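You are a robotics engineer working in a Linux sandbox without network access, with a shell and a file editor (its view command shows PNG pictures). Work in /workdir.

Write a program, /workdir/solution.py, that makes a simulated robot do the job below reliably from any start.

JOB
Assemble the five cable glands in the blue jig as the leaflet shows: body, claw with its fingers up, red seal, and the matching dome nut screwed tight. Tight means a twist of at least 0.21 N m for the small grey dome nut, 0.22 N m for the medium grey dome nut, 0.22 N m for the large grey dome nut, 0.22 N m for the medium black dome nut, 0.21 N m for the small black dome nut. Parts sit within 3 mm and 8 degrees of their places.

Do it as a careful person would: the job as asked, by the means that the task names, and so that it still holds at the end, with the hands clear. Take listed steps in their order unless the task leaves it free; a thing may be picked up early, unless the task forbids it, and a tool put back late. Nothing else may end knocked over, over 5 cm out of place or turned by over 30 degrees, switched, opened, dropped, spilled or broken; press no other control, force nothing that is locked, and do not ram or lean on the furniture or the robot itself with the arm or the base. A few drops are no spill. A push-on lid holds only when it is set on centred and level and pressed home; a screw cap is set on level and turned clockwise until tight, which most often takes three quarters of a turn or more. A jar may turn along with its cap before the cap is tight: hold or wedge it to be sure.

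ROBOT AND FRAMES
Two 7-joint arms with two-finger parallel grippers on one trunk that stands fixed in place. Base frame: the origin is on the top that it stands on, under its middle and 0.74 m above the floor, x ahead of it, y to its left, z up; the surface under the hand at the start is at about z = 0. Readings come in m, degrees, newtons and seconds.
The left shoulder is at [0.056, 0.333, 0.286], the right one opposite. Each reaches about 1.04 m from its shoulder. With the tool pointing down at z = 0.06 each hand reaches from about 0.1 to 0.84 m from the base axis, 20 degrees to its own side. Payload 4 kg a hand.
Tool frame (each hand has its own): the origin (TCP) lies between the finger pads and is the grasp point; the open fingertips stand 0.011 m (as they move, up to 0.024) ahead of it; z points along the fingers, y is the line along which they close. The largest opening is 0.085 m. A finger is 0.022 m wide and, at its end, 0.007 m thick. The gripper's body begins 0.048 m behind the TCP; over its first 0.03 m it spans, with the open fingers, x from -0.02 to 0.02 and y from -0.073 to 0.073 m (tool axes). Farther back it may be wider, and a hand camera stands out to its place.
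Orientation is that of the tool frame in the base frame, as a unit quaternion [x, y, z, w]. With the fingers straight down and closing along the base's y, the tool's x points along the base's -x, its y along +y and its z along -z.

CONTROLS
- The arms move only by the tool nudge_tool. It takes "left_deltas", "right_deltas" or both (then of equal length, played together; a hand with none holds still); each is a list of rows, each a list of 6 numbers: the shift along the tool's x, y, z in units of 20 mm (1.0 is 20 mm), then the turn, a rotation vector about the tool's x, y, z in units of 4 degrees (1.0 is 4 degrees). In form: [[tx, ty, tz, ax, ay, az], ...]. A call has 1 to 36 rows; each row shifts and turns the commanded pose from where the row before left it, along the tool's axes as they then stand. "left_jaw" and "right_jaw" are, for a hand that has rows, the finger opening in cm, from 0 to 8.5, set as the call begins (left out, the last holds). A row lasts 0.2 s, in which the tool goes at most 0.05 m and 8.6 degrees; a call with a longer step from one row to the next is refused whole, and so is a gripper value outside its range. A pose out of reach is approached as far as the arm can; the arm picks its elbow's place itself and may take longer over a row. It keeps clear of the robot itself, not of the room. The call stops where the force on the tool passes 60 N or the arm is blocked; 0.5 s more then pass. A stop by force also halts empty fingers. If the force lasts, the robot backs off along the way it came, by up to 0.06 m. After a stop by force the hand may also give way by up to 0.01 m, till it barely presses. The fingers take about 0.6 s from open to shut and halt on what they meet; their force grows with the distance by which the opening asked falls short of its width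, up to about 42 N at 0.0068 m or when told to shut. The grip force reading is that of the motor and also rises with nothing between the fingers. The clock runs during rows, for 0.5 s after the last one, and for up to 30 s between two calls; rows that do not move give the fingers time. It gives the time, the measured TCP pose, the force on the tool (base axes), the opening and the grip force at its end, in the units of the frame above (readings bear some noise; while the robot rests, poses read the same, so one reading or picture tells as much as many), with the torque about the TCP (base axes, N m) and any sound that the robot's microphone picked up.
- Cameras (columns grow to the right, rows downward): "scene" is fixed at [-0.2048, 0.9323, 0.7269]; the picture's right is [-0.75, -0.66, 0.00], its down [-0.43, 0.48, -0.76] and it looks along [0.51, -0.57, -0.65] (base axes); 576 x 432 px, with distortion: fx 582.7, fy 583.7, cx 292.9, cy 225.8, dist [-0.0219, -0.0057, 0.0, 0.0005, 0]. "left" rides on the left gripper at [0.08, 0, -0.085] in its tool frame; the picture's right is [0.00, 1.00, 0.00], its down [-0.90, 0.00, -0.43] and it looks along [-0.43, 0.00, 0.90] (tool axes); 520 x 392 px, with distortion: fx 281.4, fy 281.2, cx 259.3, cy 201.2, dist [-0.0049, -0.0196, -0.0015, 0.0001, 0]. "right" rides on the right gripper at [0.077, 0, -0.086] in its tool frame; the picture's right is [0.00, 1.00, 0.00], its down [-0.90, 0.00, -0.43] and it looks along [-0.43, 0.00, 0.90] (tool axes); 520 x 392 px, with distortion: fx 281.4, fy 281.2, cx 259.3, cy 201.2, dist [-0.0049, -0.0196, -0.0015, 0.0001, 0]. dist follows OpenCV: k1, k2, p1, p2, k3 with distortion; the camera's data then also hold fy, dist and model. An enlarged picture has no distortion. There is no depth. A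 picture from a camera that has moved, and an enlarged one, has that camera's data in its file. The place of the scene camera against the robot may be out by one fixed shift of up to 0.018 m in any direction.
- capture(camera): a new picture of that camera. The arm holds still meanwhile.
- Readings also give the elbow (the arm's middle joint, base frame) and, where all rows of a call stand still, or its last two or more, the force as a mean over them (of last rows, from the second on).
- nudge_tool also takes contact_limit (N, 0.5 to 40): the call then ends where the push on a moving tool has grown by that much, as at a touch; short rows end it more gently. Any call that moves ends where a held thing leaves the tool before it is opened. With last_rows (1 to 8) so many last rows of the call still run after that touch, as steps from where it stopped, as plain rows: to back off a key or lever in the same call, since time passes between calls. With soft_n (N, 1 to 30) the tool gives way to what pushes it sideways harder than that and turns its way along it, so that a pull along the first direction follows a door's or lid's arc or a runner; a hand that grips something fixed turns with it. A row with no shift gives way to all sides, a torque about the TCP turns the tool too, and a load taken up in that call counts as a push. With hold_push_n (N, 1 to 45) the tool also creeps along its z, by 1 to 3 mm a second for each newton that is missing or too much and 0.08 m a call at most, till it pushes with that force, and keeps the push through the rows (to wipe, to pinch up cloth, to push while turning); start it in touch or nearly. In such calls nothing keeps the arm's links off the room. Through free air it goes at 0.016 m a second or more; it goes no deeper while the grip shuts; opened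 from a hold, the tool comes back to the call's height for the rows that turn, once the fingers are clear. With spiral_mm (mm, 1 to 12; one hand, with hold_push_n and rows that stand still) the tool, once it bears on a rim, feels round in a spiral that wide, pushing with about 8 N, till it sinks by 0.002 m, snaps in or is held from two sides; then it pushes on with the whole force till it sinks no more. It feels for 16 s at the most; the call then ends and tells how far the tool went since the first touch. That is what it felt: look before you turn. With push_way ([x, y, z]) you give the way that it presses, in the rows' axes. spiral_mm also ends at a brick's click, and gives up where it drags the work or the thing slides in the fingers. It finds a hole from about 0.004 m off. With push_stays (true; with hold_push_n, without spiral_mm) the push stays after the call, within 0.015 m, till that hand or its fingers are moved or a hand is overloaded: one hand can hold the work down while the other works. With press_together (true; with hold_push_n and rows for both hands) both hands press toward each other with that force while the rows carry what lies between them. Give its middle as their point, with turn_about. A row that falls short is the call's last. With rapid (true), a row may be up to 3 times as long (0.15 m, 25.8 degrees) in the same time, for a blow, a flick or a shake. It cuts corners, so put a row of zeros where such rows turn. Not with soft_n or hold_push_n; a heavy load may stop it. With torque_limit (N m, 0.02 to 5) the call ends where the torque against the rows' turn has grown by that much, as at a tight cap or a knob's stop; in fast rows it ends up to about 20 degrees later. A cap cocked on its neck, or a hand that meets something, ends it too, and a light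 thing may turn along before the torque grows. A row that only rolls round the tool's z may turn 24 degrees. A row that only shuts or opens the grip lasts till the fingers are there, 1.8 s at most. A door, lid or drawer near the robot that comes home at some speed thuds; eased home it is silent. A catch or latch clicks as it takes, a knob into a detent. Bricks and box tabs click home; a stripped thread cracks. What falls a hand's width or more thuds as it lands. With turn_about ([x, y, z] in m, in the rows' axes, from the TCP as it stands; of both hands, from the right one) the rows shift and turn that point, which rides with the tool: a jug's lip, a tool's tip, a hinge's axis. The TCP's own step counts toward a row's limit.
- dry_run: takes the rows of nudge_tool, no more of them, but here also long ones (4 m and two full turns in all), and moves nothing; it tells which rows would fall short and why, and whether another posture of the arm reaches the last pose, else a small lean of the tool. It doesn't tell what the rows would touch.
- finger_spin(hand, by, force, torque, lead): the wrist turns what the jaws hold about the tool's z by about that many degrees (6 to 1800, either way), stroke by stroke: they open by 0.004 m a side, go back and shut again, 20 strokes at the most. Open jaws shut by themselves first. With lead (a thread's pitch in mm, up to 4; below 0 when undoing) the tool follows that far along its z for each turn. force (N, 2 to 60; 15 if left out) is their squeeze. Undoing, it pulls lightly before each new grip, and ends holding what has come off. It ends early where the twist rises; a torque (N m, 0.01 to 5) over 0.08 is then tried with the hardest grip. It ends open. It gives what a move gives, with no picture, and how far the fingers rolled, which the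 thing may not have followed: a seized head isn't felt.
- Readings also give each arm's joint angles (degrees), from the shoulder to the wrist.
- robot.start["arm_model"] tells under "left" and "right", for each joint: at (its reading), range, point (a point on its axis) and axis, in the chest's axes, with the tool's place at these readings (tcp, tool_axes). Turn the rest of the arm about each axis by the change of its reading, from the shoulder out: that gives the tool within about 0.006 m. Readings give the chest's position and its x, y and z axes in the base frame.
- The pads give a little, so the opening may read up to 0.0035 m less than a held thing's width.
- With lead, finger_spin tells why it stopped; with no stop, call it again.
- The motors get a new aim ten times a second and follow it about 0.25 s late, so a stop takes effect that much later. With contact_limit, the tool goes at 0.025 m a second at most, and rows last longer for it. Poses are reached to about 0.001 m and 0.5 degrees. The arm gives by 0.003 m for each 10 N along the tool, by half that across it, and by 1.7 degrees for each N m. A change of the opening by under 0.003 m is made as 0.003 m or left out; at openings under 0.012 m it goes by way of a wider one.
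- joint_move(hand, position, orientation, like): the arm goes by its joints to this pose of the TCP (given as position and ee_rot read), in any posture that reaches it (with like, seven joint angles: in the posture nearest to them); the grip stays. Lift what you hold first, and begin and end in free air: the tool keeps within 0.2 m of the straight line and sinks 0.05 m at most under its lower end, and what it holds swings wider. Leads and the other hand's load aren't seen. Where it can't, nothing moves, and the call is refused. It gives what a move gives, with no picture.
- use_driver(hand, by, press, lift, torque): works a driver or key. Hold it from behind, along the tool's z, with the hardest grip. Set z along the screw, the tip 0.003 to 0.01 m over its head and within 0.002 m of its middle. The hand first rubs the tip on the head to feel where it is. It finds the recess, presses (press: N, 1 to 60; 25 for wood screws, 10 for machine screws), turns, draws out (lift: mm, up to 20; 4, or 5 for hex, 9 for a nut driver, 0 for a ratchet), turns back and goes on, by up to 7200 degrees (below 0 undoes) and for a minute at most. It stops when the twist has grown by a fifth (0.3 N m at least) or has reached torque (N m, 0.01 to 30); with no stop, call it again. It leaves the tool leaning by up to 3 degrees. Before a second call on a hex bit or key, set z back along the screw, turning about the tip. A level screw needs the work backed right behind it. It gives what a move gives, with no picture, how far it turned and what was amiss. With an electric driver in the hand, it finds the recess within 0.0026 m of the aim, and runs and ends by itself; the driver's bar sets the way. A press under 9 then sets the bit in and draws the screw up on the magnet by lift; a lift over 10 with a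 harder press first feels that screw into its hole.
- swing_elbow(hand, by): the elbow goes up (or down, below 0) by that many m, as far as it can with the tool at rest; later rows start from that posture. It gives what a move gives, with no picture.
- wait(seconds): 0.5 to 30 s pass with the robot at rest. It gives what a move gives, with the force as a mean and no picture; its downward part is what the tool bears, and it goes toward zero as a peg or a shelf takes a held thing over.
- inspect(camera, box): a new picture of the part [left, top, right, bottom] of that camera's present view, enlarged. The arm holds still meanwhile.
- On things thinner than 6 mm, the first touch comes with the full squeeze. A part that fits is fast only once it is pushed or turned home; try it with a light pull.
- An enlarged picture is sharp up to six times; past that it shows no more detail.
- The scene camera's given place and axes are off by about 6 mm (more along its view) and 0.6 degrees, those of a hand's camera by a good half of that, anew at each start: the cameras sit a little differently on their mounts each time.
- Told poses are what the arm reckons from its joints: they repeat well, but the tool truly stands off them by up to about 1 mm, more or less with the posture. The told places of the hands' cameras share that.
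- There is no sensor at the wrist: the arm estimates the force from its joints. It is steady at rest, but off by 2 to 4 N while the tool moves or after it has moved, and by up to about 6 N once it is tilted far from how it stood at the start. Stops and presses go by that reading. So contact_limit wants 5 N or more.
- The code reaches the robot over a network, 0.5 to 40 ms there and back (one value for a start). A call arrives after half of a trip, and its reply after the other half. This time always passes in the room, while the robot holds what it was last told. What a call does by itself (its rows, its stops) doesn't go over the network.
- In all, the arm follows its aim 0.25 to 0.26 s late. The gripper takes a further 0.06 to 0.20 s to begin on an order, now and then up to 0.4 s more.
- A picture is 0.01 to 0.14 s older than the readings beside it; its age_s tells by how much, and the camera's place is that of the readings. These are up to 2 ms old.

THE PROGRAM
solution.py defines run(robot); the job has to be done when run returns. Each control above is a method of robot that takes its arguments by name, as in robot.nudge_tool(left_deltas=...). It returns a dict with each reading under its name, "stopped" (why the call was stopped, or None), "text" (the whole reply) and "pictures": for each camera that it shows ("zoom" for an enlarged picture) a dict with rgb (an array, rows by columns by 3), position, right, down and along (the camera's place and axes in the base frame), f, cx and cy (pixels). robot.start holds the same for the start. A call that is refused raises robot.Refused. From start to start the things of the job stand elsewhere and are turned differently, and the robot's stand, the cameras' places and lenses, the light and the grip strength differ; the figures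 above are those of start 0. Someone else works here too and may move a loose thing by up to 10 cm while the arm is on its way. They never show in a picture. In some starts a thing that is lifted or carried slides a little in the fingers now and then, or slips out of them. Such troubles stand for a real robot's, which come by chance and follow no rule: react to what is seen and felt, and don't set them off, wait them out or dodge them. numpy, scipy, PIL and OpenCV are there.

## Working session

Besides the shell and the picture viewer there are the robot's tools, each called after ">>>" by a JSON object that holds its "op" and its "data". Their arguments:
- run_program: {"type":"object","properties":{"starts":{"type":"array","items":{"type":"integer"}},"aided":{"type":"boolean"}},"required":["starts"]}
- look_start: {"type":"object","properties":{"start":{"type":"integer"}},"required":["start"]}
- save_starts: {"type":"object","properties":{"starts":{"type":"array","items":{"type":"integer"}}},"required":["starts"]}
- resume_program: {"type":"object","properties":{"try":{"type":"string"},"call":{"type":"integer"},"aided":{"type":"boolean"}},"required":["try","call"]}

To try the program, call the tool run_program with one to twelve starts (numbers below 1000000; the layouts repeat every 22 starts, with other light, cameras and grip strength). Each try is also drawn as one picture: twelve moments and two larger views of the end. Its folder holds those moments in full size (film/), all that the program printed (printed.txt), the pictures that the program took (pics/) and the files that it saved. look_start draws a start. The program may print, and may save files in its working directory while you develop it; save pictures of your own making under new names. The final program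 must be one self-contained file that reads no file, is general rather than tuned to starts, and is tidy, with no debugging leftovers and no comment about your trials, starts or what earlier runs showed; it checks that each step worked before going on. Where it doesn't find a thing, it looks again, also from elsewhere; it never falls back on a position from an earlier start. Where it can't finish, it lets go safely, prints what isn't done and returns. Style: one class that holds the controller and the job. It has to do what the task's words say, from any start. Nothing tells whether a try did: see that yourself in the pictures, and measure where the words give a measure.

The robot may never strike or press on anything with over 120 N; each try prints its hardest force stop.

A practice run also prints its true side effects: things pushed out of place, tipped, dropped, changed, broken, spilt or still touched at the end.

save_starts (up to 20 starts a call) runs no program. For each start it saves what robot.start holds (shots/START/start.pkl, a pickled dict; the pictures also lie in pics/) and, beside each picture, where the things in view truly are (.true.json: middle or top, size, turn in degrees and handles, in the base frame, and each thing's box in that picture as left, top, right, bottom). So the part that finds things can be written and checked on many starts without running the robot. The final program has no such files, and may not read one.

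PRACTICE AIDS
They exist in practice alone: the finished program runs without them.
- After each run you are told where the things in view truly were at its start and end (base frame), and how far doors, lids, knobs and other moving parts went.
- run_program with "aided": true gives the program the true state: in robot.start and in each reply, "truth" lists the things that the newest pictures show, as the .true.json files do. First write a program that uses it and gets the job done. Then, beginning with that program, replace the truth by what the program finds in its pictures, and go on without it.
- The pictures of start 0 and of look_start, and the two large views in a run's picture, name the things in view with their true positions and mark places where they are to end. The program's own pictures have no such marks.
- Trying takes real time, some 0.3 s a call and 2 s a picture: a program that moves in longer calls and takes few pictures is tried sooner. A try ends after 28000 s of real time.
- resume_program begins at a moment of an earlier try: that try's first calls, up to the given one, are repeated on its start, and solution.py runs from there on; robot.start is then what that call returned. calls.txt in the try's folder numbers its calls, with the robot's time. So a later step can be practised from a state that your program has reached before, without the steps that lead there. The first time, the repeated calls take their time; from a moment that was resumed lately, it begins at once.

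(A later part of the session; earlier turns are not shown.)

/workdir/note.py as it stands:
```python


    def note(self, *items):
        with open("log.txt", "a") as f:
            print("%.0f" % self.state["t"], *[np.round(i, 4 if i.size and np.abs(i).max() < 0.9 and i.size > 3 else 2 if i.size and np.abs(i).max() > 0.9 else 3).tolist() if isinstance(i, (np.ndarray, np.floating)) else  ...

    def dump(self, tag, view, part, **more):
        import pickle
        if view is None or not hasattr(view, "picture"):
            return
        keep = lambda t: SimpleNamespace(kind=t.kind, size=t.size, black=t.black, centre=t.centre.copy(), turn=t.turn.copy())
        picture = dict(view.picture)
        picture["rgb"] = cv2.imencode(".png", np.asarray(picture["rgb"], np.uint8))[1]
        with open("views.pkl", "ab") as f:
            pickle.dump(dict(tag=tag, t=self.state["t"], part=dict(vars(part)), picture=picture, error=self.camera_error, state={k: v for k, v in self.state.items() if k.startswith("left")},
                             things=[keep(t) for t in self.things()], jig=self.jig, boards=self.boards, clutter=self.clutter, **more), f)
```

```bash
cd /workdir && cat runs/025_start29/log.txt | sed 's/, /,/g'
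```

```text
15 10.7:[0.1,-1.0,-0.0] -1.0:[-0.2,-2.5,-0.3] -1.0:[-0.2,-2.4,-0.3] 11.8:[0.1,-0.6,0.4] 12.8:[0.1,-0.6,0.3] 13.8:[0.1,-0.6,0.3] 14.9:[0.1,-0.6,0.3]
21 16.9:[-0.4,0.2,-0.2] -1.0:[-0.6,-0.2,-0.3] -1.0:[-0.6,-0.2,-0.3] 17.9:[-0.6,-0.6,-0.2] 18.9:[-0.6,-0.6,-0.2] 19.9:[-0.6,-0.6,-0.2] 20.9:[-0.6,-0.6,-0.2]
27 22.8:[-0.5,-0.1,-0.4] -1.0:[-0.9,-1.5,-0.1] -1.0:[-0.7,-1.3,0.1] 23.9:[-0.1,0.1,-0.3] 24.9:[0.0,0.1,-0.3] 25.9:[0.0,0.1,-0.3] 26.9:[0.0,-0.0,-0.3]
33 28.8:[-0.2,-0.3,-0.5] -1.0:[-0.5,-2.1,-0.7] -1.0:[-0.5,-2.5,-0.7] 29.9:[-0.3,-0.3,-0.2] 30.9:[-0.3,-0.3,-0.3] 31.9:[-0.3,-0.3,-0.3] 32.8:[-0.3,-0.3,-0.3]
38 34.2:[0.4,0.3,-0.5] -1.0:[0.4,-0.9,-0.7] -1.0:[0.4,-1.0,-0.8] 35.2:[0.2,-0.2,-0.2] 36.2:[0.2,-0.2,-0.3] 37.3:[0.2,-0.2,-0.3] 38.2:[0.1,-0.1,-0.3]
45 41.1:[-0.1,0.2,-1.0] -1.0:[-0.3,-0.9,-1.3] -1.0:[-0.4,-1.0,-1.4] 42.1:[0.1,-0.1,-0.9] 43.1:[0.1,0.0,-1.0] 44.2:[-0.0,0.0,-1.0] 45.1:[-0.0,-0.1,-1.0]
52 48.0:[-0.6,-0.1,-1.8] -1.0:[-0.5,-1.1,-1.7] -1.0:[-0.5,-1.1,-1.6] 49.0:[-0.3,-0.1,-1.4] 50.0:[-0.3,-0.1,-1.4] 51.1:[-0.3,-0.1,-1.4] 52.0:[-0.3,-0.1,-1.4]
59 54.9:[0.2,0.4,-2.0] -1.0:[-0.0,-0.9,-1.8] -1.0:[-0.0,-0.9,-1.8] 55.9:[0.5,0.4,-1.6] 57.0:[0.4,0.4,-1.7] 58.0:[0.4,0.4,-1.6] 58.9:[0.4,0.4,-1.7]
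59 ['stopped','text','taken','truth','pictures']
```

```bash
cd /workdir; ls; wc -l src/*.py; cat build.sh; cat src/a_head.py
```

```text
base.py
build.sh
cam4.npy
dev.py
dumps.py
e1.py
e10.py
e11.py
e12.py
e13.py
e14.py
e15.py
e16.py
e17.py
e18.py
e19.py
e2.py
e20.py
e21.py
e3.py
e4.py
e5.py
e6.py
e7.py
e8.py
e9.py
exp.py
jigs.json
lg.py
mock.py
mont.py
note.py
pairs.py
pics
pl.py
reach.py
reach2.py
runs
scenecams.pkl
shots
sm.sh
solution.py
src
src_020
src_021
src_022
start0
sub.py
t1.py
t2.py
t3.py
t4.py
t5.py
t6.py
t7.py
t8.py
t9.py
vis.py
x1.py
   54 src/a_head.py
  311 src/b_vis.py
  253 src/c_find.py
  150 src/d_arm.py
  217 src/e_job.py
  598 src/f_job.py
 1583 total
#!/bin/sh
cd /workdir; cat src/[a-f]_*.py note.py ${1:-exp.py} > solution.py; python3 -c "import ast;ast.parse(open('solution.py').read())"
"""Assemble five cable glands in their jig with the left arm and its hand camera."""
from contextlib import suppress
from functools import lru_cache, partial
from itertools import product
from types import SimpleNamespace

import cv2
import numpy as np
from scipy.fft import fft2, ifft2
from scipy.optimize import least_squares
from scipy.spatial.transform import Rotation

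UP = np.array([0.0, 0.0, 1.0])

# Part dimensions in m, for the small, medium and large size.
ACROSS_FLATS = (0.033, 0.042, 0.052)
NECK = (0.013, 0.0175, 0.02225)
BORE = (0.0105, 0.015, 0.01975)
RING = (0.010, 0.0145, 0.0195)
HOLE = (0.0051, 0.0078, 0.0109)
RECESS = (0.0039, 0.0067, 0.0097)
CLAW_FINGERS = (11, 17, 23)
DOME = 0.005
RIM = 0.022
HEIGHT = {"body": 0.030, "claw": 0.018, "seal": 0.016, "nut": 0.025}
KINDS = ("body", "claw", "seal", "nut")
HEXAGONAL = ("body", "nut")

# Height of each part's foot in the jig (the nut's as it is set on), and the height at which it meets what takes it.
SEAT = {"body": 0.006, "claw": 0.026, "seal": 0.032, "nut": 0.033}
MOUTH = {"body": 0.0115, "claw": 0.035, "seal": 0.042, "nut": 0.0375}

# How a part is gripped: height of the fingertips over its foot, squeeze, and height over its seat where it is let go.
TIP = {"body": 0.0185, "claw": 0.008, "seal": 0.0098, "nut": 0.004}
SQUEEZE = {"body": 0.006, "claw": 0.0045, "seal": 0.006, "nut": 0.008}
DROP = {"body": 0.002, "claw": 0.0035, "seal": 0.0035, "nut": 0.001}

# The nut's thread: pitch in m, turn from set on to tight in degrees, and the twist in N m at which turning ends.
PITCH, TRAVEL, TWIST = 0.0015, 1450, 0.45

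# The jig's pockets from the grey end on: size, whether the gland is black, offset along the row.
POCKETS = ((0, False, 0.153), (1, False, 0.0785), (2, False, 0.0), (1, True, -0.0785), (0, True, -0.153))

# The left arm.
SHOULDER = np.array([0.06, 0.33, 0.2857])
UPPER_ARM, FOREARM, HAND = 0.4208, 0.3143, 0.3095
OPEN = 0.085
HOVER = 0.045
TOUCH = 8
CLEAR_OF_FINGERS = 0.12
TRIES = 24

# The boards that carry the leaflets.
BOARD_SLOPE, BOARD_DEPTH, BOARD_HEIGHT = np.radians(60), 0.2, 0.27
```

```bash
cd /workdir; cat src/b_vis.py
```

```text
# ---------------------------------------------------------------- geometry

def unit(v):
    return v / np.maximum(np.linalg.norm(v, axis=-1, keepdims=True), 1e-12)


def spin(vector):
    """Rotation matrix of a rotation vector in radians."""
    return cv2.Rodrigues(np.asarray(vector, float))[0]


def yawed(degrees):
    return spin(UP * np.radians(degrees))


def wrap(angle, period=360.0):
    return (angle + period / 2) % period - period / 2


def hex_radius(x, y):
    x, y = np.abs(x), np.abs(y)
    return np.maximum(x, 0.5 * x + 0.8660254 * y)


def shape(kind, size):
    """A thing in its own frame: solids (inner, outer, bottom, top) and edges (radius, height), round and hexagonal."""
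    flat, neck, bore, ring = ACROSS_FLATS[size] / 2, NECK[size], BORE[size], RING[size]
    wall, hole = ring - 0.0027, HOLE[size]
    form = SimpleNamespace(tubes=[], hexagons=[], circles=[], underside=[], loops=[], dome=None)
    if kind == "pocket":
        form.hexagons = [(flat + 0.0016, flat + 0.0046, 0.004, RIM)]
        form.loops = [(flat + 0.0046, RIM), (flat + 0.0016, RIM), (flat + 0.0005, RIM - 0.0015)]
    elif kind == "body":
        form.tubes = [(wall, neck, 0, 0.020), (bore, neck, 0.016, 0.030)]
        form.hexagons = [(neck, flat, 0.0093, 0.0163)]
        form.circles = [(neck, 0.030), (bore, 0.030), (neck, 0.0163)]
        form.underside = [(neck, 0), (wall, 0), (neck, 0.0093)]
        form.loops = [(flat, 0.0163), (flat, 0.0093)]
    elif kind == "claw":
        form.tubes = [(wall, ring, 0, 0.018)]
        form.circles = [(ring - 0.0003, 0.018), (wall, 0.018), (ring, 0.0068), (ring, 0), (wall, 0)]
    elif kind == "seal":
        form.tubes = [(0, wall - 0.001, 0, 0.012), (0, ring, 0.012, 0.016)]
        form.circles = [(ring - 0.0002, 0.0155), (RECESS[size], 0.016), (wall - 0.001, 0)]
        form.underside = [(ring - 0.0002, 0.0123)]
    else:
        form.tubes = [(neck, flat - 0.0005, 0.013, 0.020), (hole, flat - 0.003, 0.0225, 0.025)]
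        form.hexagons = [(neck, flat, 0, 0.013)]
        form.circles = [(hole + 0.0002, 0.025), (hole, 0.022)]
        form.underside = [(neck + 0.0003, 0)]
        form.loops = [(flat, 0.0132), (flat, 0)]
        form.dome = (flat - 0.0003 - DOME, 0.025 - DOME)
    return form


def inside(form, points, slack=3e-4):
    x, y, z = points[..., 0], points[..., 1], points[..., 2]
    r = np.hypot(x, y)
    hit = np.zeros(r.shape, bool)
    for solids, extent in ((form.tubes, r), (form.hexagons, hex_radius(x, y))):
        for inner, outer, low, high in solids:
            hit |= (extent > inner + slack) & (extent < outer - slack) & (z > low + slack) & (z < high - slack)
    if form.dome:
        radius, height = form.dome
        hit |= np.hypot(r - radius, z - height) < DOME - slack
    return hit


def line(start, end, step):
    count = max(2, int(np.linalg.norm(end - start) / step))
    points = start + (end - start) * ((np.arange(count) + 0.5) / count)[:, None]
    return points, np.tile(unit(end - start), (count, 1))


def circle(radius, z, step):
    a = np.linspace(0, 2 * np.pi, max(12, int(2 * np.pi * radius / step)), endpoint=False)
    return (np.c_[radius * np.cos(a), radius * np.sin(a), np.full(len(a), z)],
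            np.c_[-np.sin(a), np.cos(a), np.zeros(len(a))])


def hex_corners(flat, z):
    a = np.radians(np.arange(30, 391, 60))
    return np.c_[np.cos(a), np.sin(a), 0 * a] * flat / 0.8660254 + z * UP


def joined(curves):
    return tuple(np.vstack(column) for column in zip(*curves))


def edges_of(form, eye, step):
    """All edges and silhouettes of a form seen from eye, hidden ones too, each as points and tangents."""
    curves = [circle(radius, z, step) for radius, z in form.circles + form.underside * bool(unit(eye)[2] < 0.4)]
    for flat, z in form.loops:
        corners = hex_corners(flat, z)
        curves.append(joined(line(corners[i], corners[i + 1], step) for i in range(6)))
    if form.dome:
        rim, along = circle(*form.dome, step * form.dome[0] / (form.dome[0] + DOME))
        outward, sight = unit(rim * [1, 1, 0]), unit(eye - rim)
        rise = np.arctan2(-(sight * outward).sum(1), sight[:, 2])[:, None]
        far = (rise[:, 0] > -0.15) & (rise[:, 0] < 1.6)
        curves.append(((rim + DOME * (np.cos(rise) * outward + np.sin(rise) * UP))[far], along[far]))
    distance, bearing = np.hypot(*eye[:2]), np.arctan2(eye[1], eye[0])
    if distance > max(0.05, 0.3 * abs(eye[2])):
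        for _, flat, low, high in form.hexagons:
            curves.append(joined(line(a, b, step) for a, b in zip(hex_corners(flat, low)[:6], hex_corners(flat, high))))
        for _, radius, low, high in form.tubes[:1 if form.dome else None]:
            sides = [radius * np.array([np.cos(a), np.sin(a), 0])
                     for a in bearing + np.arccos(radius / distance) * np.array([1, -1])]
            curves.append(joined(line(side + low * UP, side + high * UP, step) for side in sides))
    return curves


def covered(form, points, eye):
    rays = points[:, None] + unit(eye - points)[:, None] * np.arange(0.0008, 0.05, 0.0014)[:, None]
    return inside(form, rays).any(1)


def contour(kind, size, eye, step=0.001):
    """Points and tangents of the edges of a thing that show from eye, in the thing's own frame."""
    form = shape(kind, size)
    points, tangents = joined(edges_of(form, eye, step))
    seen = ~covered(form, points, eye)
    return points[seen], tangents[seen]


@lru_cache(maxsize=None)
def skin(kind, size):
    """Points on the outside of a part, in its own frame."""
    form = shape(kind, size)
    rings = [circle(outer, z, outer / 3.9)[0] for _, outer, low, high in form.tubes for z in np.linspace(low, high, 5)]
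    rings += [hex_corners(outer, z) for _, outer, low, high in form.hexagons for z in np.linspace(low, high, 5)]
    return np.vstack(rings)


def middle_of(part):
    return part.centre + HEIGHT[part.kind] / 2 * part.turn[:, 2]


def tilt_of(turn):
    return np.degrees(np.arccos(np.clip(turn[2, 2], -1, 1)))


# ---------------------------------------------------------------- pictures

def edge_field(rgb, valid=None):
    """Edge direction as a doubled angle, scaled to at most 1 for a plain edge; also the edge strength."""
    smooth = cv2.GaussianBlur(np.sqrt(rgb + 6), (0, 0), 0.8)
    dx, dy = cv2.Sobel(smooth, -1, 1, 0) / 8, cv2.Sobel(smooth, -1, 0, 1) / 8
    xx, yy, xy = (dx * dx).mean(2), (dy * dy).mean(2), (dx * dy).mean(2)
    floor = 5 * np.quantile((xx + yy)[valid], 0.4) + 0.07 ** 2
    return (np.dstack([xx - yy, 2 * xy]) / (xx + yy + floor)[..., None]).astype(np.float32), np.dstack([xx, yy, xy])


def make_camera(picture, error):
    """The camera of a picture, corrected by error: a shift and a turn in the camera's own axes."""
    axes = unit(np.array([picture["right"], picture["down"], picture["along"]], float))
    return SimpleNamespace(
        eye=np.array(picture["position"], float) + axes.T @ error[:3], axes=spin(error[3:]) @ axes,
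        focus=np.array([picture["f"], picture.get("fy", picture["f"])]),
        centre=np.array([picture["cx"], picture["cy"]]), bend=picture.get("dist", [0, 0])[:2])


def make_view(picture, error=np.zeros(6)):
    view = make_camera(picture, error)
    view.picture, view.rgb = picture, np.asarray(picture["rgb"], np.float32)
    view.edges, view.tensor = edge_field(view.rgb)
    view.hidden = lambda points: np.zeros(len(points), bool)
    return view


def project(view, points):
    local = (points - view.eye) @ view.axes.T
    flat = local[..., :2] / np.maximum(local[..., 2:], 1e-3)
    r2 = np.minimum((flat ** 2).sum(-1, keepdims=True), 2.0)
    return flat * (1 + view.bend[0] * r2 + view.bend[1] * r2 ** 2) * view.focus + view.centre


def in_picture(view, pixels, border=2):
    return ((pixels >= border) & (pixels <= np.array(view.rgb.shape[1::-1]) - 1 - border)).all(-1)


def on_plane(view, pixels, z):
    rays = np.c_[(np.atleast_2d(pixels) - view.centre) / view.focus, np.ones(len(np.atleast_2d(pixels)))] @ view.axes
    return view.eye + rays * (z - view.eye[2]) / np.minimum(rays[:, 2:], -0.2)


def sample(image, pixels):
    pixels = pixels.astype(np.float32)
    grid = pixels.reshape(-1, pixels.shape[-2], 2)
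    return cv2.remap(image, grid, None, cv2.INTER_LINEAR).reshape(pixels.shape[:-1] + image.shape[2:])


def edge_normals(view, points, tangents):
    pixels = project(view, points)
    along = unit(project(view, points + 1e-4 * tangents) - pixels)
    return pixels, np.stack([along[..., 1], -along[..., 0]], -1)


def edge_response(view, pixels, normals):
    """How plainly an edge with the given normals shows at the pixels, from -1 to 1."""
    field = sample(view.edges, pixels)
    nx, ny = normals[..., 0], normals[..., 1]
    return field[..., 0] * (nx * nx - ny * ny) + field[..., 1] * 2 * nx * ny


def nearest_edges(view, pixels, normals, reach):
    """Offset along the normals to the strongest edge within reach pixels, and how plain that edge is."""
    steps = np.linspace(-reach, reach, 13)
    tensor = sample(view.tensor, pixels[:, None] + normals[:, None] * steps[:, None])
    nx, ny = normals[:, :1], normals[:, 1:]
    strength = np.sqrt(np.maximum(tensor[..., 0] * nx * nx + tensor[..., 1] * ny * ny + 2 * tensor[..., 2] * nx * ny, 0))
    peak = strength.argmax(1)
    rows, k = np.arange(len(peak)), np.clip(peak, 1, 11)
    before, at, after = strength[rows, k - 1], strength[rows, k], strength[rows, k + 1]
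    offset = steps[k] + (steps[1] - steps[0]) * np.clip((after - before) / (4 * at - 2 * before - 2 * after + 1e-9), -1, 1)
    plain = edge_response(view, pixels + normals * offset[:, None], normals)
    return offset, np.maximum(plain, 0) * (k == peak)


def shift(direction, reach):
    return np.r_[np.asarray(direction, float) * reach, 0, 0, 0]


def swing(axis, degrees, about=(0, 0, 0)):
    turn = np.asarray(axis, float) * np.radians(degrees)
    return np.r_[np.cross(about, turn), turn]


def level_freedoms(thing, reach, degrees=6):
    return [shift((1, 0, 0), reach), shift((0, 1, 0), reach)] + [swing(thing.turn[:, 2], degrees)] * (thing.kind in HEXAGONAL)


def outline_of(thing, step=0.001):
    return partial(contour, thing.kind, thing.size, step=step)


def shown_edges(view, outline, centre, turn):
    """The edges of a model that a view shows: points (from the centre) and tangents, their pixels and normals."""
    points, tangents = (array @ turn.T for array in outline(turn.T @ (view.eye - centre)))
    pixels, normals = edge_normals(view, centre + points, tangents)
    shown = in_picture(view, pixels) & ~view.hidden(centre + points)
    return points[shown], tangents[shown], pixels[shown], normals[shown]


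def summed_response(view, pixels, normals, offsets, spacing):
    """The edge response summed over the pixels, for each row of offsets along their normals."""
    reach = int(np.abs(offsets).max()) + 2
    along = normals[:, None] * np.arange(-reach, reach + 1)[:, None]
    profile = cv2.GaussianBlur(edge_response(view, pixels[:, None] + along, normals[:, None]),
                               (int(spacing) * 2 + 3, 1), 0.35 * spacing + 0.3)
    return profile[np.arange(len(pixels)), np.rint(offsets).astype(int) + reach].sum(1)


def fit(views, outline, centre, turn, freedoms):
    """Moves a model within the freedoms (shifts and swings about its centre) until its edges lie on the pictures'.

    outline(eye) gives the model's edges in its own frame. Up to four freedoms are searched from end to end,
    more are only followed downhill. Returns the centre, the rotation and the mean edge response.
    """
    freedoms = np.array(freedoms)
    count = {1: 41, 2: 21, 3: 13, 4: 9}.get(len(freedoms), 0)
    trials = np.array(list(product(np.linspace(-1, 1, count), repeat=len(freedoms))), np.float32)
    scale, polishes = 1.0, 3 if count else 6
    while True:
        seen = []
        for view in views:
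            points, _, pixels, normals = shown_edges(view, outline, centre, turn)
            if len(points) < 20:
                return centre, turn, 0.0
            moved = centre + points + 1e-2 * (freedoms[:, None, :3] + np.cross(freedoms[:, None, 3:], points))
            seen.append((view, pixels, normals, ((project(view, moved) - pixels) * normals).sum(-1) * 1e2))
        if not polishes:
            return centre, turn, float(np.mean([edge_response(*edges[:3]).mean() for edges in seen]))
        slopes = np.hstack([edges[3] for edges in seen])
        spacing = np.sqrt((slopes ** 2).mean(1)).max() * scale * 2 / (count - 1)
        if spacing > 0.5:
            response = sum(summed_response(*edges, trials @ (slope * scale).astype(np.float32), spacing) for *edges, slope in seen)
            step = scale * trials[response.argmax()]
            scale *= 2.6 / (count - 1)
        else:
            offset, weight = np.hstack([nearest_edges(*edges[:3], max(3.0, polishes)) for edges in seen])
            weighted = slopes * weight / (1 + (offset / max(polishes - 2, 1)) ** 2)
            step = np.linalg.solve(weighted @ slopes.T + 10 * np.eye(len(slopes)), weighted @ offset)
            polishes -= 1
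        move = step @ freedoms
        centre, turn = centre + move[:3], spin(move[3:]) @ turn


def traced(view, outline, centre, turn):
    """A model's edges, in its own frame, moved onto the plain edges that a picture shows near them."""
    points, tangents, pixels, normals = shown_edges(view, outline, centre, turn)
    offset, plain = nearest_edges(view, pixels, normals, 5.0)
    depth = (centre + points - view.eye) @ view.axes[2]
    points = points + (normals * (offset * depth)[:, None] / view.focus) @ view.axes[:2]
    return points[plain > 0.5] @ turn, tangents[plain > 0.5] @ turn


def finger_gaps(view, size, centre, turn, rings):
    """How plainly a claw's row of gaps shows along rings (radius, height) on it."""
    total, count = 0.0, 0
    for radius, height in rings:
        points = circle(radius, height, radius / 25)[0]
        pixels = project(view, centre + points @ turn.T)
        shown = ~covered(shape("claw", size), points, turn.T @ (view.eye - centre)) & in_picture(view, pixels)
        shown &= ~view.hidden(centre + points @ turn.T)
        shade = np.log(sample(view.rgb, pixels).mean(1) + 8)[shown]
        wave = np.exp(1j * CLAW_FINGERS[size] * np.arctan2(points[shown, 1], points[shown, 0]))
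        total, count = total + 2 * abs((shade - shade.sum() / max(len(shade), 1)) @ wave), count + len(shade)
    return total / max(count, 40)
```

```bash
cd /workdir; cat src/c_find.py
```

```text
# ---------------------------------------------------------------- finding parts

def grid(low, high, z, pitch):
    """Points on a level plane; rows run along x, columns along y."""
    x, y = np.meshgrid(np.arange(low[0], high[0], pitch), np.arange(low[1], high[1], pitch), indexing="ij")
    return np.dstack([x, y, np.full(x.shape, z)])


def flatten(view, points):
    """The picture's colours at the points of a grid, and where it shows them."""
    pixels = project(view, points)
    pitch = np.linalg.norm(points[0, 0] - points[0, 1])
    shrink = pitch * view.focus[0] / np.linalg.norm(view.eye - points.mean((0, 1)))
    rgb = cv2.GaussianBlur(view.rgb, (0, 0), 0.4 * shrink) if shrink > 1.3 else view.rgb
    local = (points - view.eye) @ view.axes.T
    return sample(rgb, pixels), in_picture(view, pixels) & (local[..., 1] < CLEAR_OF_FINGERS * local[..., 2])


def footprint(view, z):
    height, width = view.rgb.shape[:2]
    corners = on_plane(view, np.array([[0, 0], [width, 0], [0, height], [width, height]], float), z)[:, :2]
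    return corners.min(0), corners.max(0)


@lru_cache(maxsize=None)
def stock_contour(kind, size, bearing, slant):
    a, b = np.radians(bearing), np.radians(slant)
    return contour(kind, size, 0.3 * np.array([np.cos(a) * np.sin(b), np.sin(a) * np.sin(b), np.cos(b)]), 0.002)


def quick_contour(kind, size, centre, turn, eye):
    """Contour in the base frame for a part at centre with rotation turn, from a stock of viewing angles."""
    local = turn.T @ (eye - centre)
    bearing = np.degrees(np.arctan2(local[1], local[0]))
    slant = 5 * round(np.degrees(np.arctan2(np.hypot(*local[:2]), local[2])) / 5)
    rest = wrap(bearing, 60) if kind in HEXAGONAL else 0
    points, tangents = stock_contour(kind, size, 10 * round(rest / 10), slant)
    turn = turn @ yawed(bearing - rest)
    return centre + points @ turn.T, tangents @ turn.T


def top_circles(kind, size):
    return {"body": (NECK[size], BORE[size]), "claw": (RING[size], RING[size] - 0.003),
            "seal": (RING[size],), "nut": (HOLE[size],)}[kind]


def circle_candidates(view):
    """Yields kind, size and foot point wherever the top circles of an upright part seem to show."""
    z, pitch = 0.02, 0.0007
    points = grid(*footprint(view, z), z, pitch)
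    rgb, valid = flatten(view, points)
    field = edge_field(rgb, valid)[0] * cv2.erode(valid.astype(np.uint8), np.ones((5, 5)))[..., None]
    row, column = np.mgrid[-36:37, -36:37]
    distance, angle = np.hypot(row, column) * pitch, np.arctan2(row, column)
    for kind, size in product(KINDS, range(3)):
        scale = (view.eye[2] - z) / (view.eye[2] - HEIGHT[kind])
        weight = sum(np.exp(-((distance - r * scale) / 0.0005) ** 2) for r in top_circles(kind, size))
        weight /= weight.sum()
        score = sum(cv2.filter2D(field[..., i], -1, (weight * wave(2 * angle)).astype(np.float32),
                                 borderType=cv2.BORDER_CONSTANT) for i, wave in enumerate((np.cos, np.sin)))
        peaks = np.argwhere((score > 0.42) & (score == cv2.dilate(score, np.ones((9, 9)))))
        for i, j in sorted(peaks, key=lambda at: -score[tuple(at)])[:12]:
            top = view.eye + (points[i, j] - view.eye) / scale
            yield kind, size, top * [1, 1, 0]


def top_colour(view, kind, size, centre, turn):
    flat = ACROSS_FLATS[size] / 2
    radius = {"body": (NECK[size] + BORE[size]) / 2, "claw": RING[size] - 0.0015,
              "seal": RING[size] - 0.003, "nut": (HOLE[size] + flat - DOME) / 2}[kind]
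    rim = centre + circle(radius, HEIGHT[kind], 0.001)[0] @ turn.T
    return np.quantile(sample(view.rgb, project(view, rim)), 0.65, axis=0)


def hue_of(rgb, table):
    """Red and blue share of colours, taken against the grey of the table."""
    r, g, b = np.moveaxis((rgb + 4) / (table + 4), -1, 0)
    return np.log(r / g), np.log(b / r)


def table_colour(view, centre):
    around = np.vstack([circle(r, 0, 0.004)[0] for r in (0.04, 0.05, 0.06, 0.07)]) + centre * [1, 1, 0]
    pixels = project(view, around)
    colours = sample(view.rgb, pixels)[in_picture(view, pixels)]
    plain = colours.max(1) < 1.45 * colours.min(1) + 4
    return np.median(colours[plain] if plain.sum() > 20 else view.rgb.reshape(-1, 3), axis=0)


def find_parts(view):
    """Upright parts on the table that the picture shows in full."""
    shifts = np.array([(x, y, 0) for x in (-7e-4, 0, 7e-4) for y in (-7e-4, 0, 7e-4)])[:, None]
    found = []
    for kind, size, centre in circle_candidates(view):
        table = table_colour(view, centre)
        colour = top_colour(view, kind, size, centre, np.eye(3))
        red, blue = hue_of(colour, table)
        shade = np.log((colour.mean() + 1) / (table.mean() + 1))
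        if (red > 0.5) != (kind == "seal") or blue > 0.6 or kind == "claw" and shade < 0.3:
            continue
        best = (-1,)
        for yaw in range(0, 60 if kind in HEXAGONAL else 1, 5):
            points, tangents = quick_contour(kind, size, centre, yawed(yaw), view.eye)
            pixels, normals = edge_normals(view, points + shifts, tangents)
            scores = edge_response(view, pixels, normals).mean(1)
            best = max(best, (scores.max(), yaw, int(scores.argmax()), len(points), in_picture(view, pixels).all()))
        score, yaw, nudge, count, whole = best
        centre = centre + shifts[nudge, 0]
        gaps = kind == "claw" and finger_gaps(view, size, centre, np.eye(3), [(RING[size] - 0.0015, HEIGHT[kind])]) > 0.08
        if score > 0.4 and gaps == (kind == "claw"):
            found.append(SimpleNamespace(
                kind=kind, size=size, black=bool(kind in HEXAGONAL and shade < 0), centre=centre,
                turn=yawed(yaw), score=score, whole=whole,
                evidence=score + 0.1 * gaps + 0.04 * np.log(count) - 0.5 * np.linalg.norm(view.eye - centre)))
    kept = []
    for part in sorted(found, key=lambda p: -p.evidence):
        if not any(overlap(part, other) for other in kept):
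            kept.append(part)
    return [part for part in kept if part.whole]


def attitudes(kind, size):
    """Yields rotations of a part in all attitudes, each with its edges (from its middle) as seen from above."""
    for slant in range(0, 181, 15):
        count = max(1, round(20 * np.sin(np.radians(slant))))
        for bearing in range(0, 60 if kind in HEXAGONAL else 1, 20 if count > 1 else 10):
            points, tangents = stock_contour(kind, size, bearing, slant)
            for heading in np.arange(count) * 360 / count:
                turn = yawed(heading) @ spin([0, -np.radians(slant), 0]) @ yawed(-bearing)
                yield turn, (points - HEIGHT[kind] / 2 * UP) @ turn.T, tangents @ turn.T


def likely_poses(view, part, point, cells, pitch):
    """Foot points and rotations, best first, at which a part may lie with its middle about as high as a point near it.

    The picture is laid out so that a part keeps its shape all over it, and matched with the part in every attitude.
    """
    height = view.eye[2] - point[2]
    offset = (point - view.eye)[:2]
    middle = unit(offset) * height * np.arcsinh(np.linalg.norm(offset) / height)
    chart = grid(middle - cells * pitch / 2, middle + (cells - 0.5) * pitch / 2, 0, pitch)
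    points = view.eye - height * UP + unit(chart) * height * np.sinh(np.linalg.norm(chart, axis=-1, keepdims=True) / height)
    rgb, valid = flatten(view, points)
    field = edge_field(rgb, valid)[0] * (valid * sample(view.unexplained, project(view, points)))[..., None]
    field = cv2.GaussianBlur(field.astype(np.float32), (0, 0), 0.0008 / pitch)
    spectrum, matches = fft2(field[..., 0] + 1j * field[..., 1]), []
    for turn, edges, tangents in attitudes(part.kind, part.size):
        places = np.rint(edges[:, :2] / (1 - edges[:, 2:] / height) / pitch).astype(int) % cells
        kernel = np.zeros((cells, cells), np.complex64)
        np.add.at(kernel, tuple(places.T), (unit(tangents[:, :2]) @ [1, -1j]) ** 2 / len(edges))
        score = ifft2(spectrum * fft2(kernel).conj()).real
        spot = points[np.unravel_index(score.argmax(), score.shape)]
        turn = spin(np.cross(UP, unit(view.eye - spot))) @ turn
        matches.append((score.max(), spot - HEIGHT[part.kind] / 2 * turn[:, 2], turn))
    return [match[1:] for match in sorted(matches, key=lambda match: -match[0])]


def distinct(poses, part, count):
    """The first poses of a part that differ from one another in place or attitude."""
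    kept = []
    for pose in poses:
        if len(kept) < count and not any(np.linalg.norm(pose[0] - other[0]) < HEIGHT[part.kind]
                                         and pose[1][:, 2] @ other[1][:, 2] > 0.93 for other in kept):
            kept.append(pose)
    return kept


def fit_freely(views, part, centre, turn, eye):
    """Fits a part in all its freedoms, from a pose that is about right as seen from eye."""
    outline, half = outline_of(part, 0.0015), HEIGHT[part.kind] / 2
    ray = unit(eye - centre - half * turn[:, 2])
    across = unit(np.cross(ray, [1, 0, 0]))
    sides = across, np.cross(ray, across)
    if len(views) > 1:
        centre, turn, _ = fit(views, outline, centre, turn, [shift(ray, 0.03)])
    centre, turn, _ = fit(views, outline, centre, turn, [shift(side, 0.002) for side in sides] + [swing(ray, 12, half * turn[:, 2])])
    roll = [swing(turn[:, 2], 20)] * (part.kind in HEXAGONAL)
    centre, turn, _ = fit(views, outline, centre, turn, [swing(axis, 12, half * turn[:, 2]) for axis in turn.T[:2]] + roll)
    return fit(views, outline, centre, turn, [shift(axis, 0.001) for axis in np.eye(3)]
               + [swing(axis, 4, half * turn[:, 2]) for axis in turn.T[:2 + len(roll)]])


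def flipped(part, centre, turn):
    return centre + HEIGHT[part.kind] * turn[:, 2], turn * [1, -1, -1]


def girth(part):
    return RING[part.size] if part.kind in ("claw", "seal") else ACROSS_FLATS[part.size] / 2


def overlap(part, other):
    return np.linalg.norm((part.centre - other.centre)[:2]) < 0.8 * (girth(part) + girth(other))


def without(things, *gone):
    return [thing for thing in things if not any(thing is other for other in gone)]


def blobs(mask):
    count, labels = cv2.connectedComponents(mask)
    return [labels == label for label in range(1, count)]


def find_furniture(views, jig, parts):
    """Big bright things round the jig: leaflet boards as boxes in the jig's frame, and the rest as columns."""
    local = grid((-0.3, -0.6), (0.36, 0.45), 0, 0.003)
    points, seen, bright = jig.centre + local @ jig.turn.T, 0, 0
    for view in views:
        rgb, valid = flatten(view, points)
        near = valid & (abs(local[..., 0]) < 0.17) & (abs(local[..., 1]) < 0.3)
        if near.sum() > 1000:
            seen, bright = seen + valid, bright + (valid & (rgb.mean(2) > 1.55 * np.median(rgb[near].mean(1))))
    share = bright / np.maximum(seen, 1)
    for part in parts:
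        share *= np.linalg.norm(points - part.centre, axis=-1) > girth(part) + 0.008
    mask = cv2.morphologyEx((share > 0.6).astype(np.uint8), cv2.MORPH_CLOSE, np.ones((5, 5)))
    fronts = mask * np.roll((share < 0.15) & (seen > 0), 4, 0) * (local[..., 0] > 0.1)
    fronts = cv2.morphologyEx(fronts.astype(np.uint8), cv2.MORPH_CLOSE, np.ones((1, 15)))
    boards, clutter = [], []
    for blob in blobs(cv2.morphologyEx(fronts, cv2.MORPH_OPEN, np.ones((1, 41)))):
        low, high = local[blob].min(0), local[blob].max(0)
        boards.append((low - [0.003, 0.006, 1], np.array([low[0] + BOARD_DEPTH, high[1] + 0.006, BOARD_HEIGHT])))
    for blob in blobs(mask):
        middle, radius = cv2.minEnclosingCircle(points[blob][:, :2].astype(np.float32))
        if 0.05 < radius < 0.1 and blob.sum() * 0.003 ** 2 > 1.3 * radius ** 2:
            clutter.append((np.array(middle), radius, 0.03))
    return boards, clutter


def find_plate(view):
    """Middle of the pocket row and rotation of the jig (x away from its labels), or None."""
    pitch = 0.002
    low, high = footprint(view, 0.008)
    points = grid(np.maximum(low, view.eye[:2] - 0.5), np.minimum(high, view.eye[:2] + 0.5), 0.008, pitch)
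    rgb, valid = flatten(view, points)
    table = np.median(rgb[valid], axis=0)
    blue = cv2.morphologyEx(((hue_of(rgb, table)[1] > 0.55) & valid).astype(np.uint8), cv2.MORPH_CLOSE, np.ones((3, 3)))
    count, labels = cv2.connectedComponents(blue)
    for label in np.argsort(-np.bincount(labels.ravel())[1:])[:4] + 1:
        spots = points[labels == label][:, :2]
        if len(spots) * pitch ** 2 < 0.018:
            break
        corners = cv2.boxPoints(cv2.minAreaRect(spots.astype(np.float32)))
        across, along = sorted((corners[1] - corners[0], corners[2] - corners[1]), key=np.linalg.norm)
        if 0.07 < np.linalg.norm(across) < 0.11 and 0.35 < np.linalg.norm(along) < 0.45:
            centre, turn = np.r_[corners.mean(0), 0], spin(UP * np.arctan2(across[1], across[0]))
            local = (points - centre) @ turn
            strip = (abs(local[..., 1]) < 0.18) & (abs(abs(local[..., 0]) - 0.033) < 0.005)
            if rgb[strip & (local[..., 0] > 0)][:, 0].mean() > rgb[strip & (local[..., 0] < 0)][:, 0].mean():
                turn = turn @ yawed(180)
            return SimpleNamespace(centre=centre + 0.004 * turn[:, 0], turn=turn)
    return None
```

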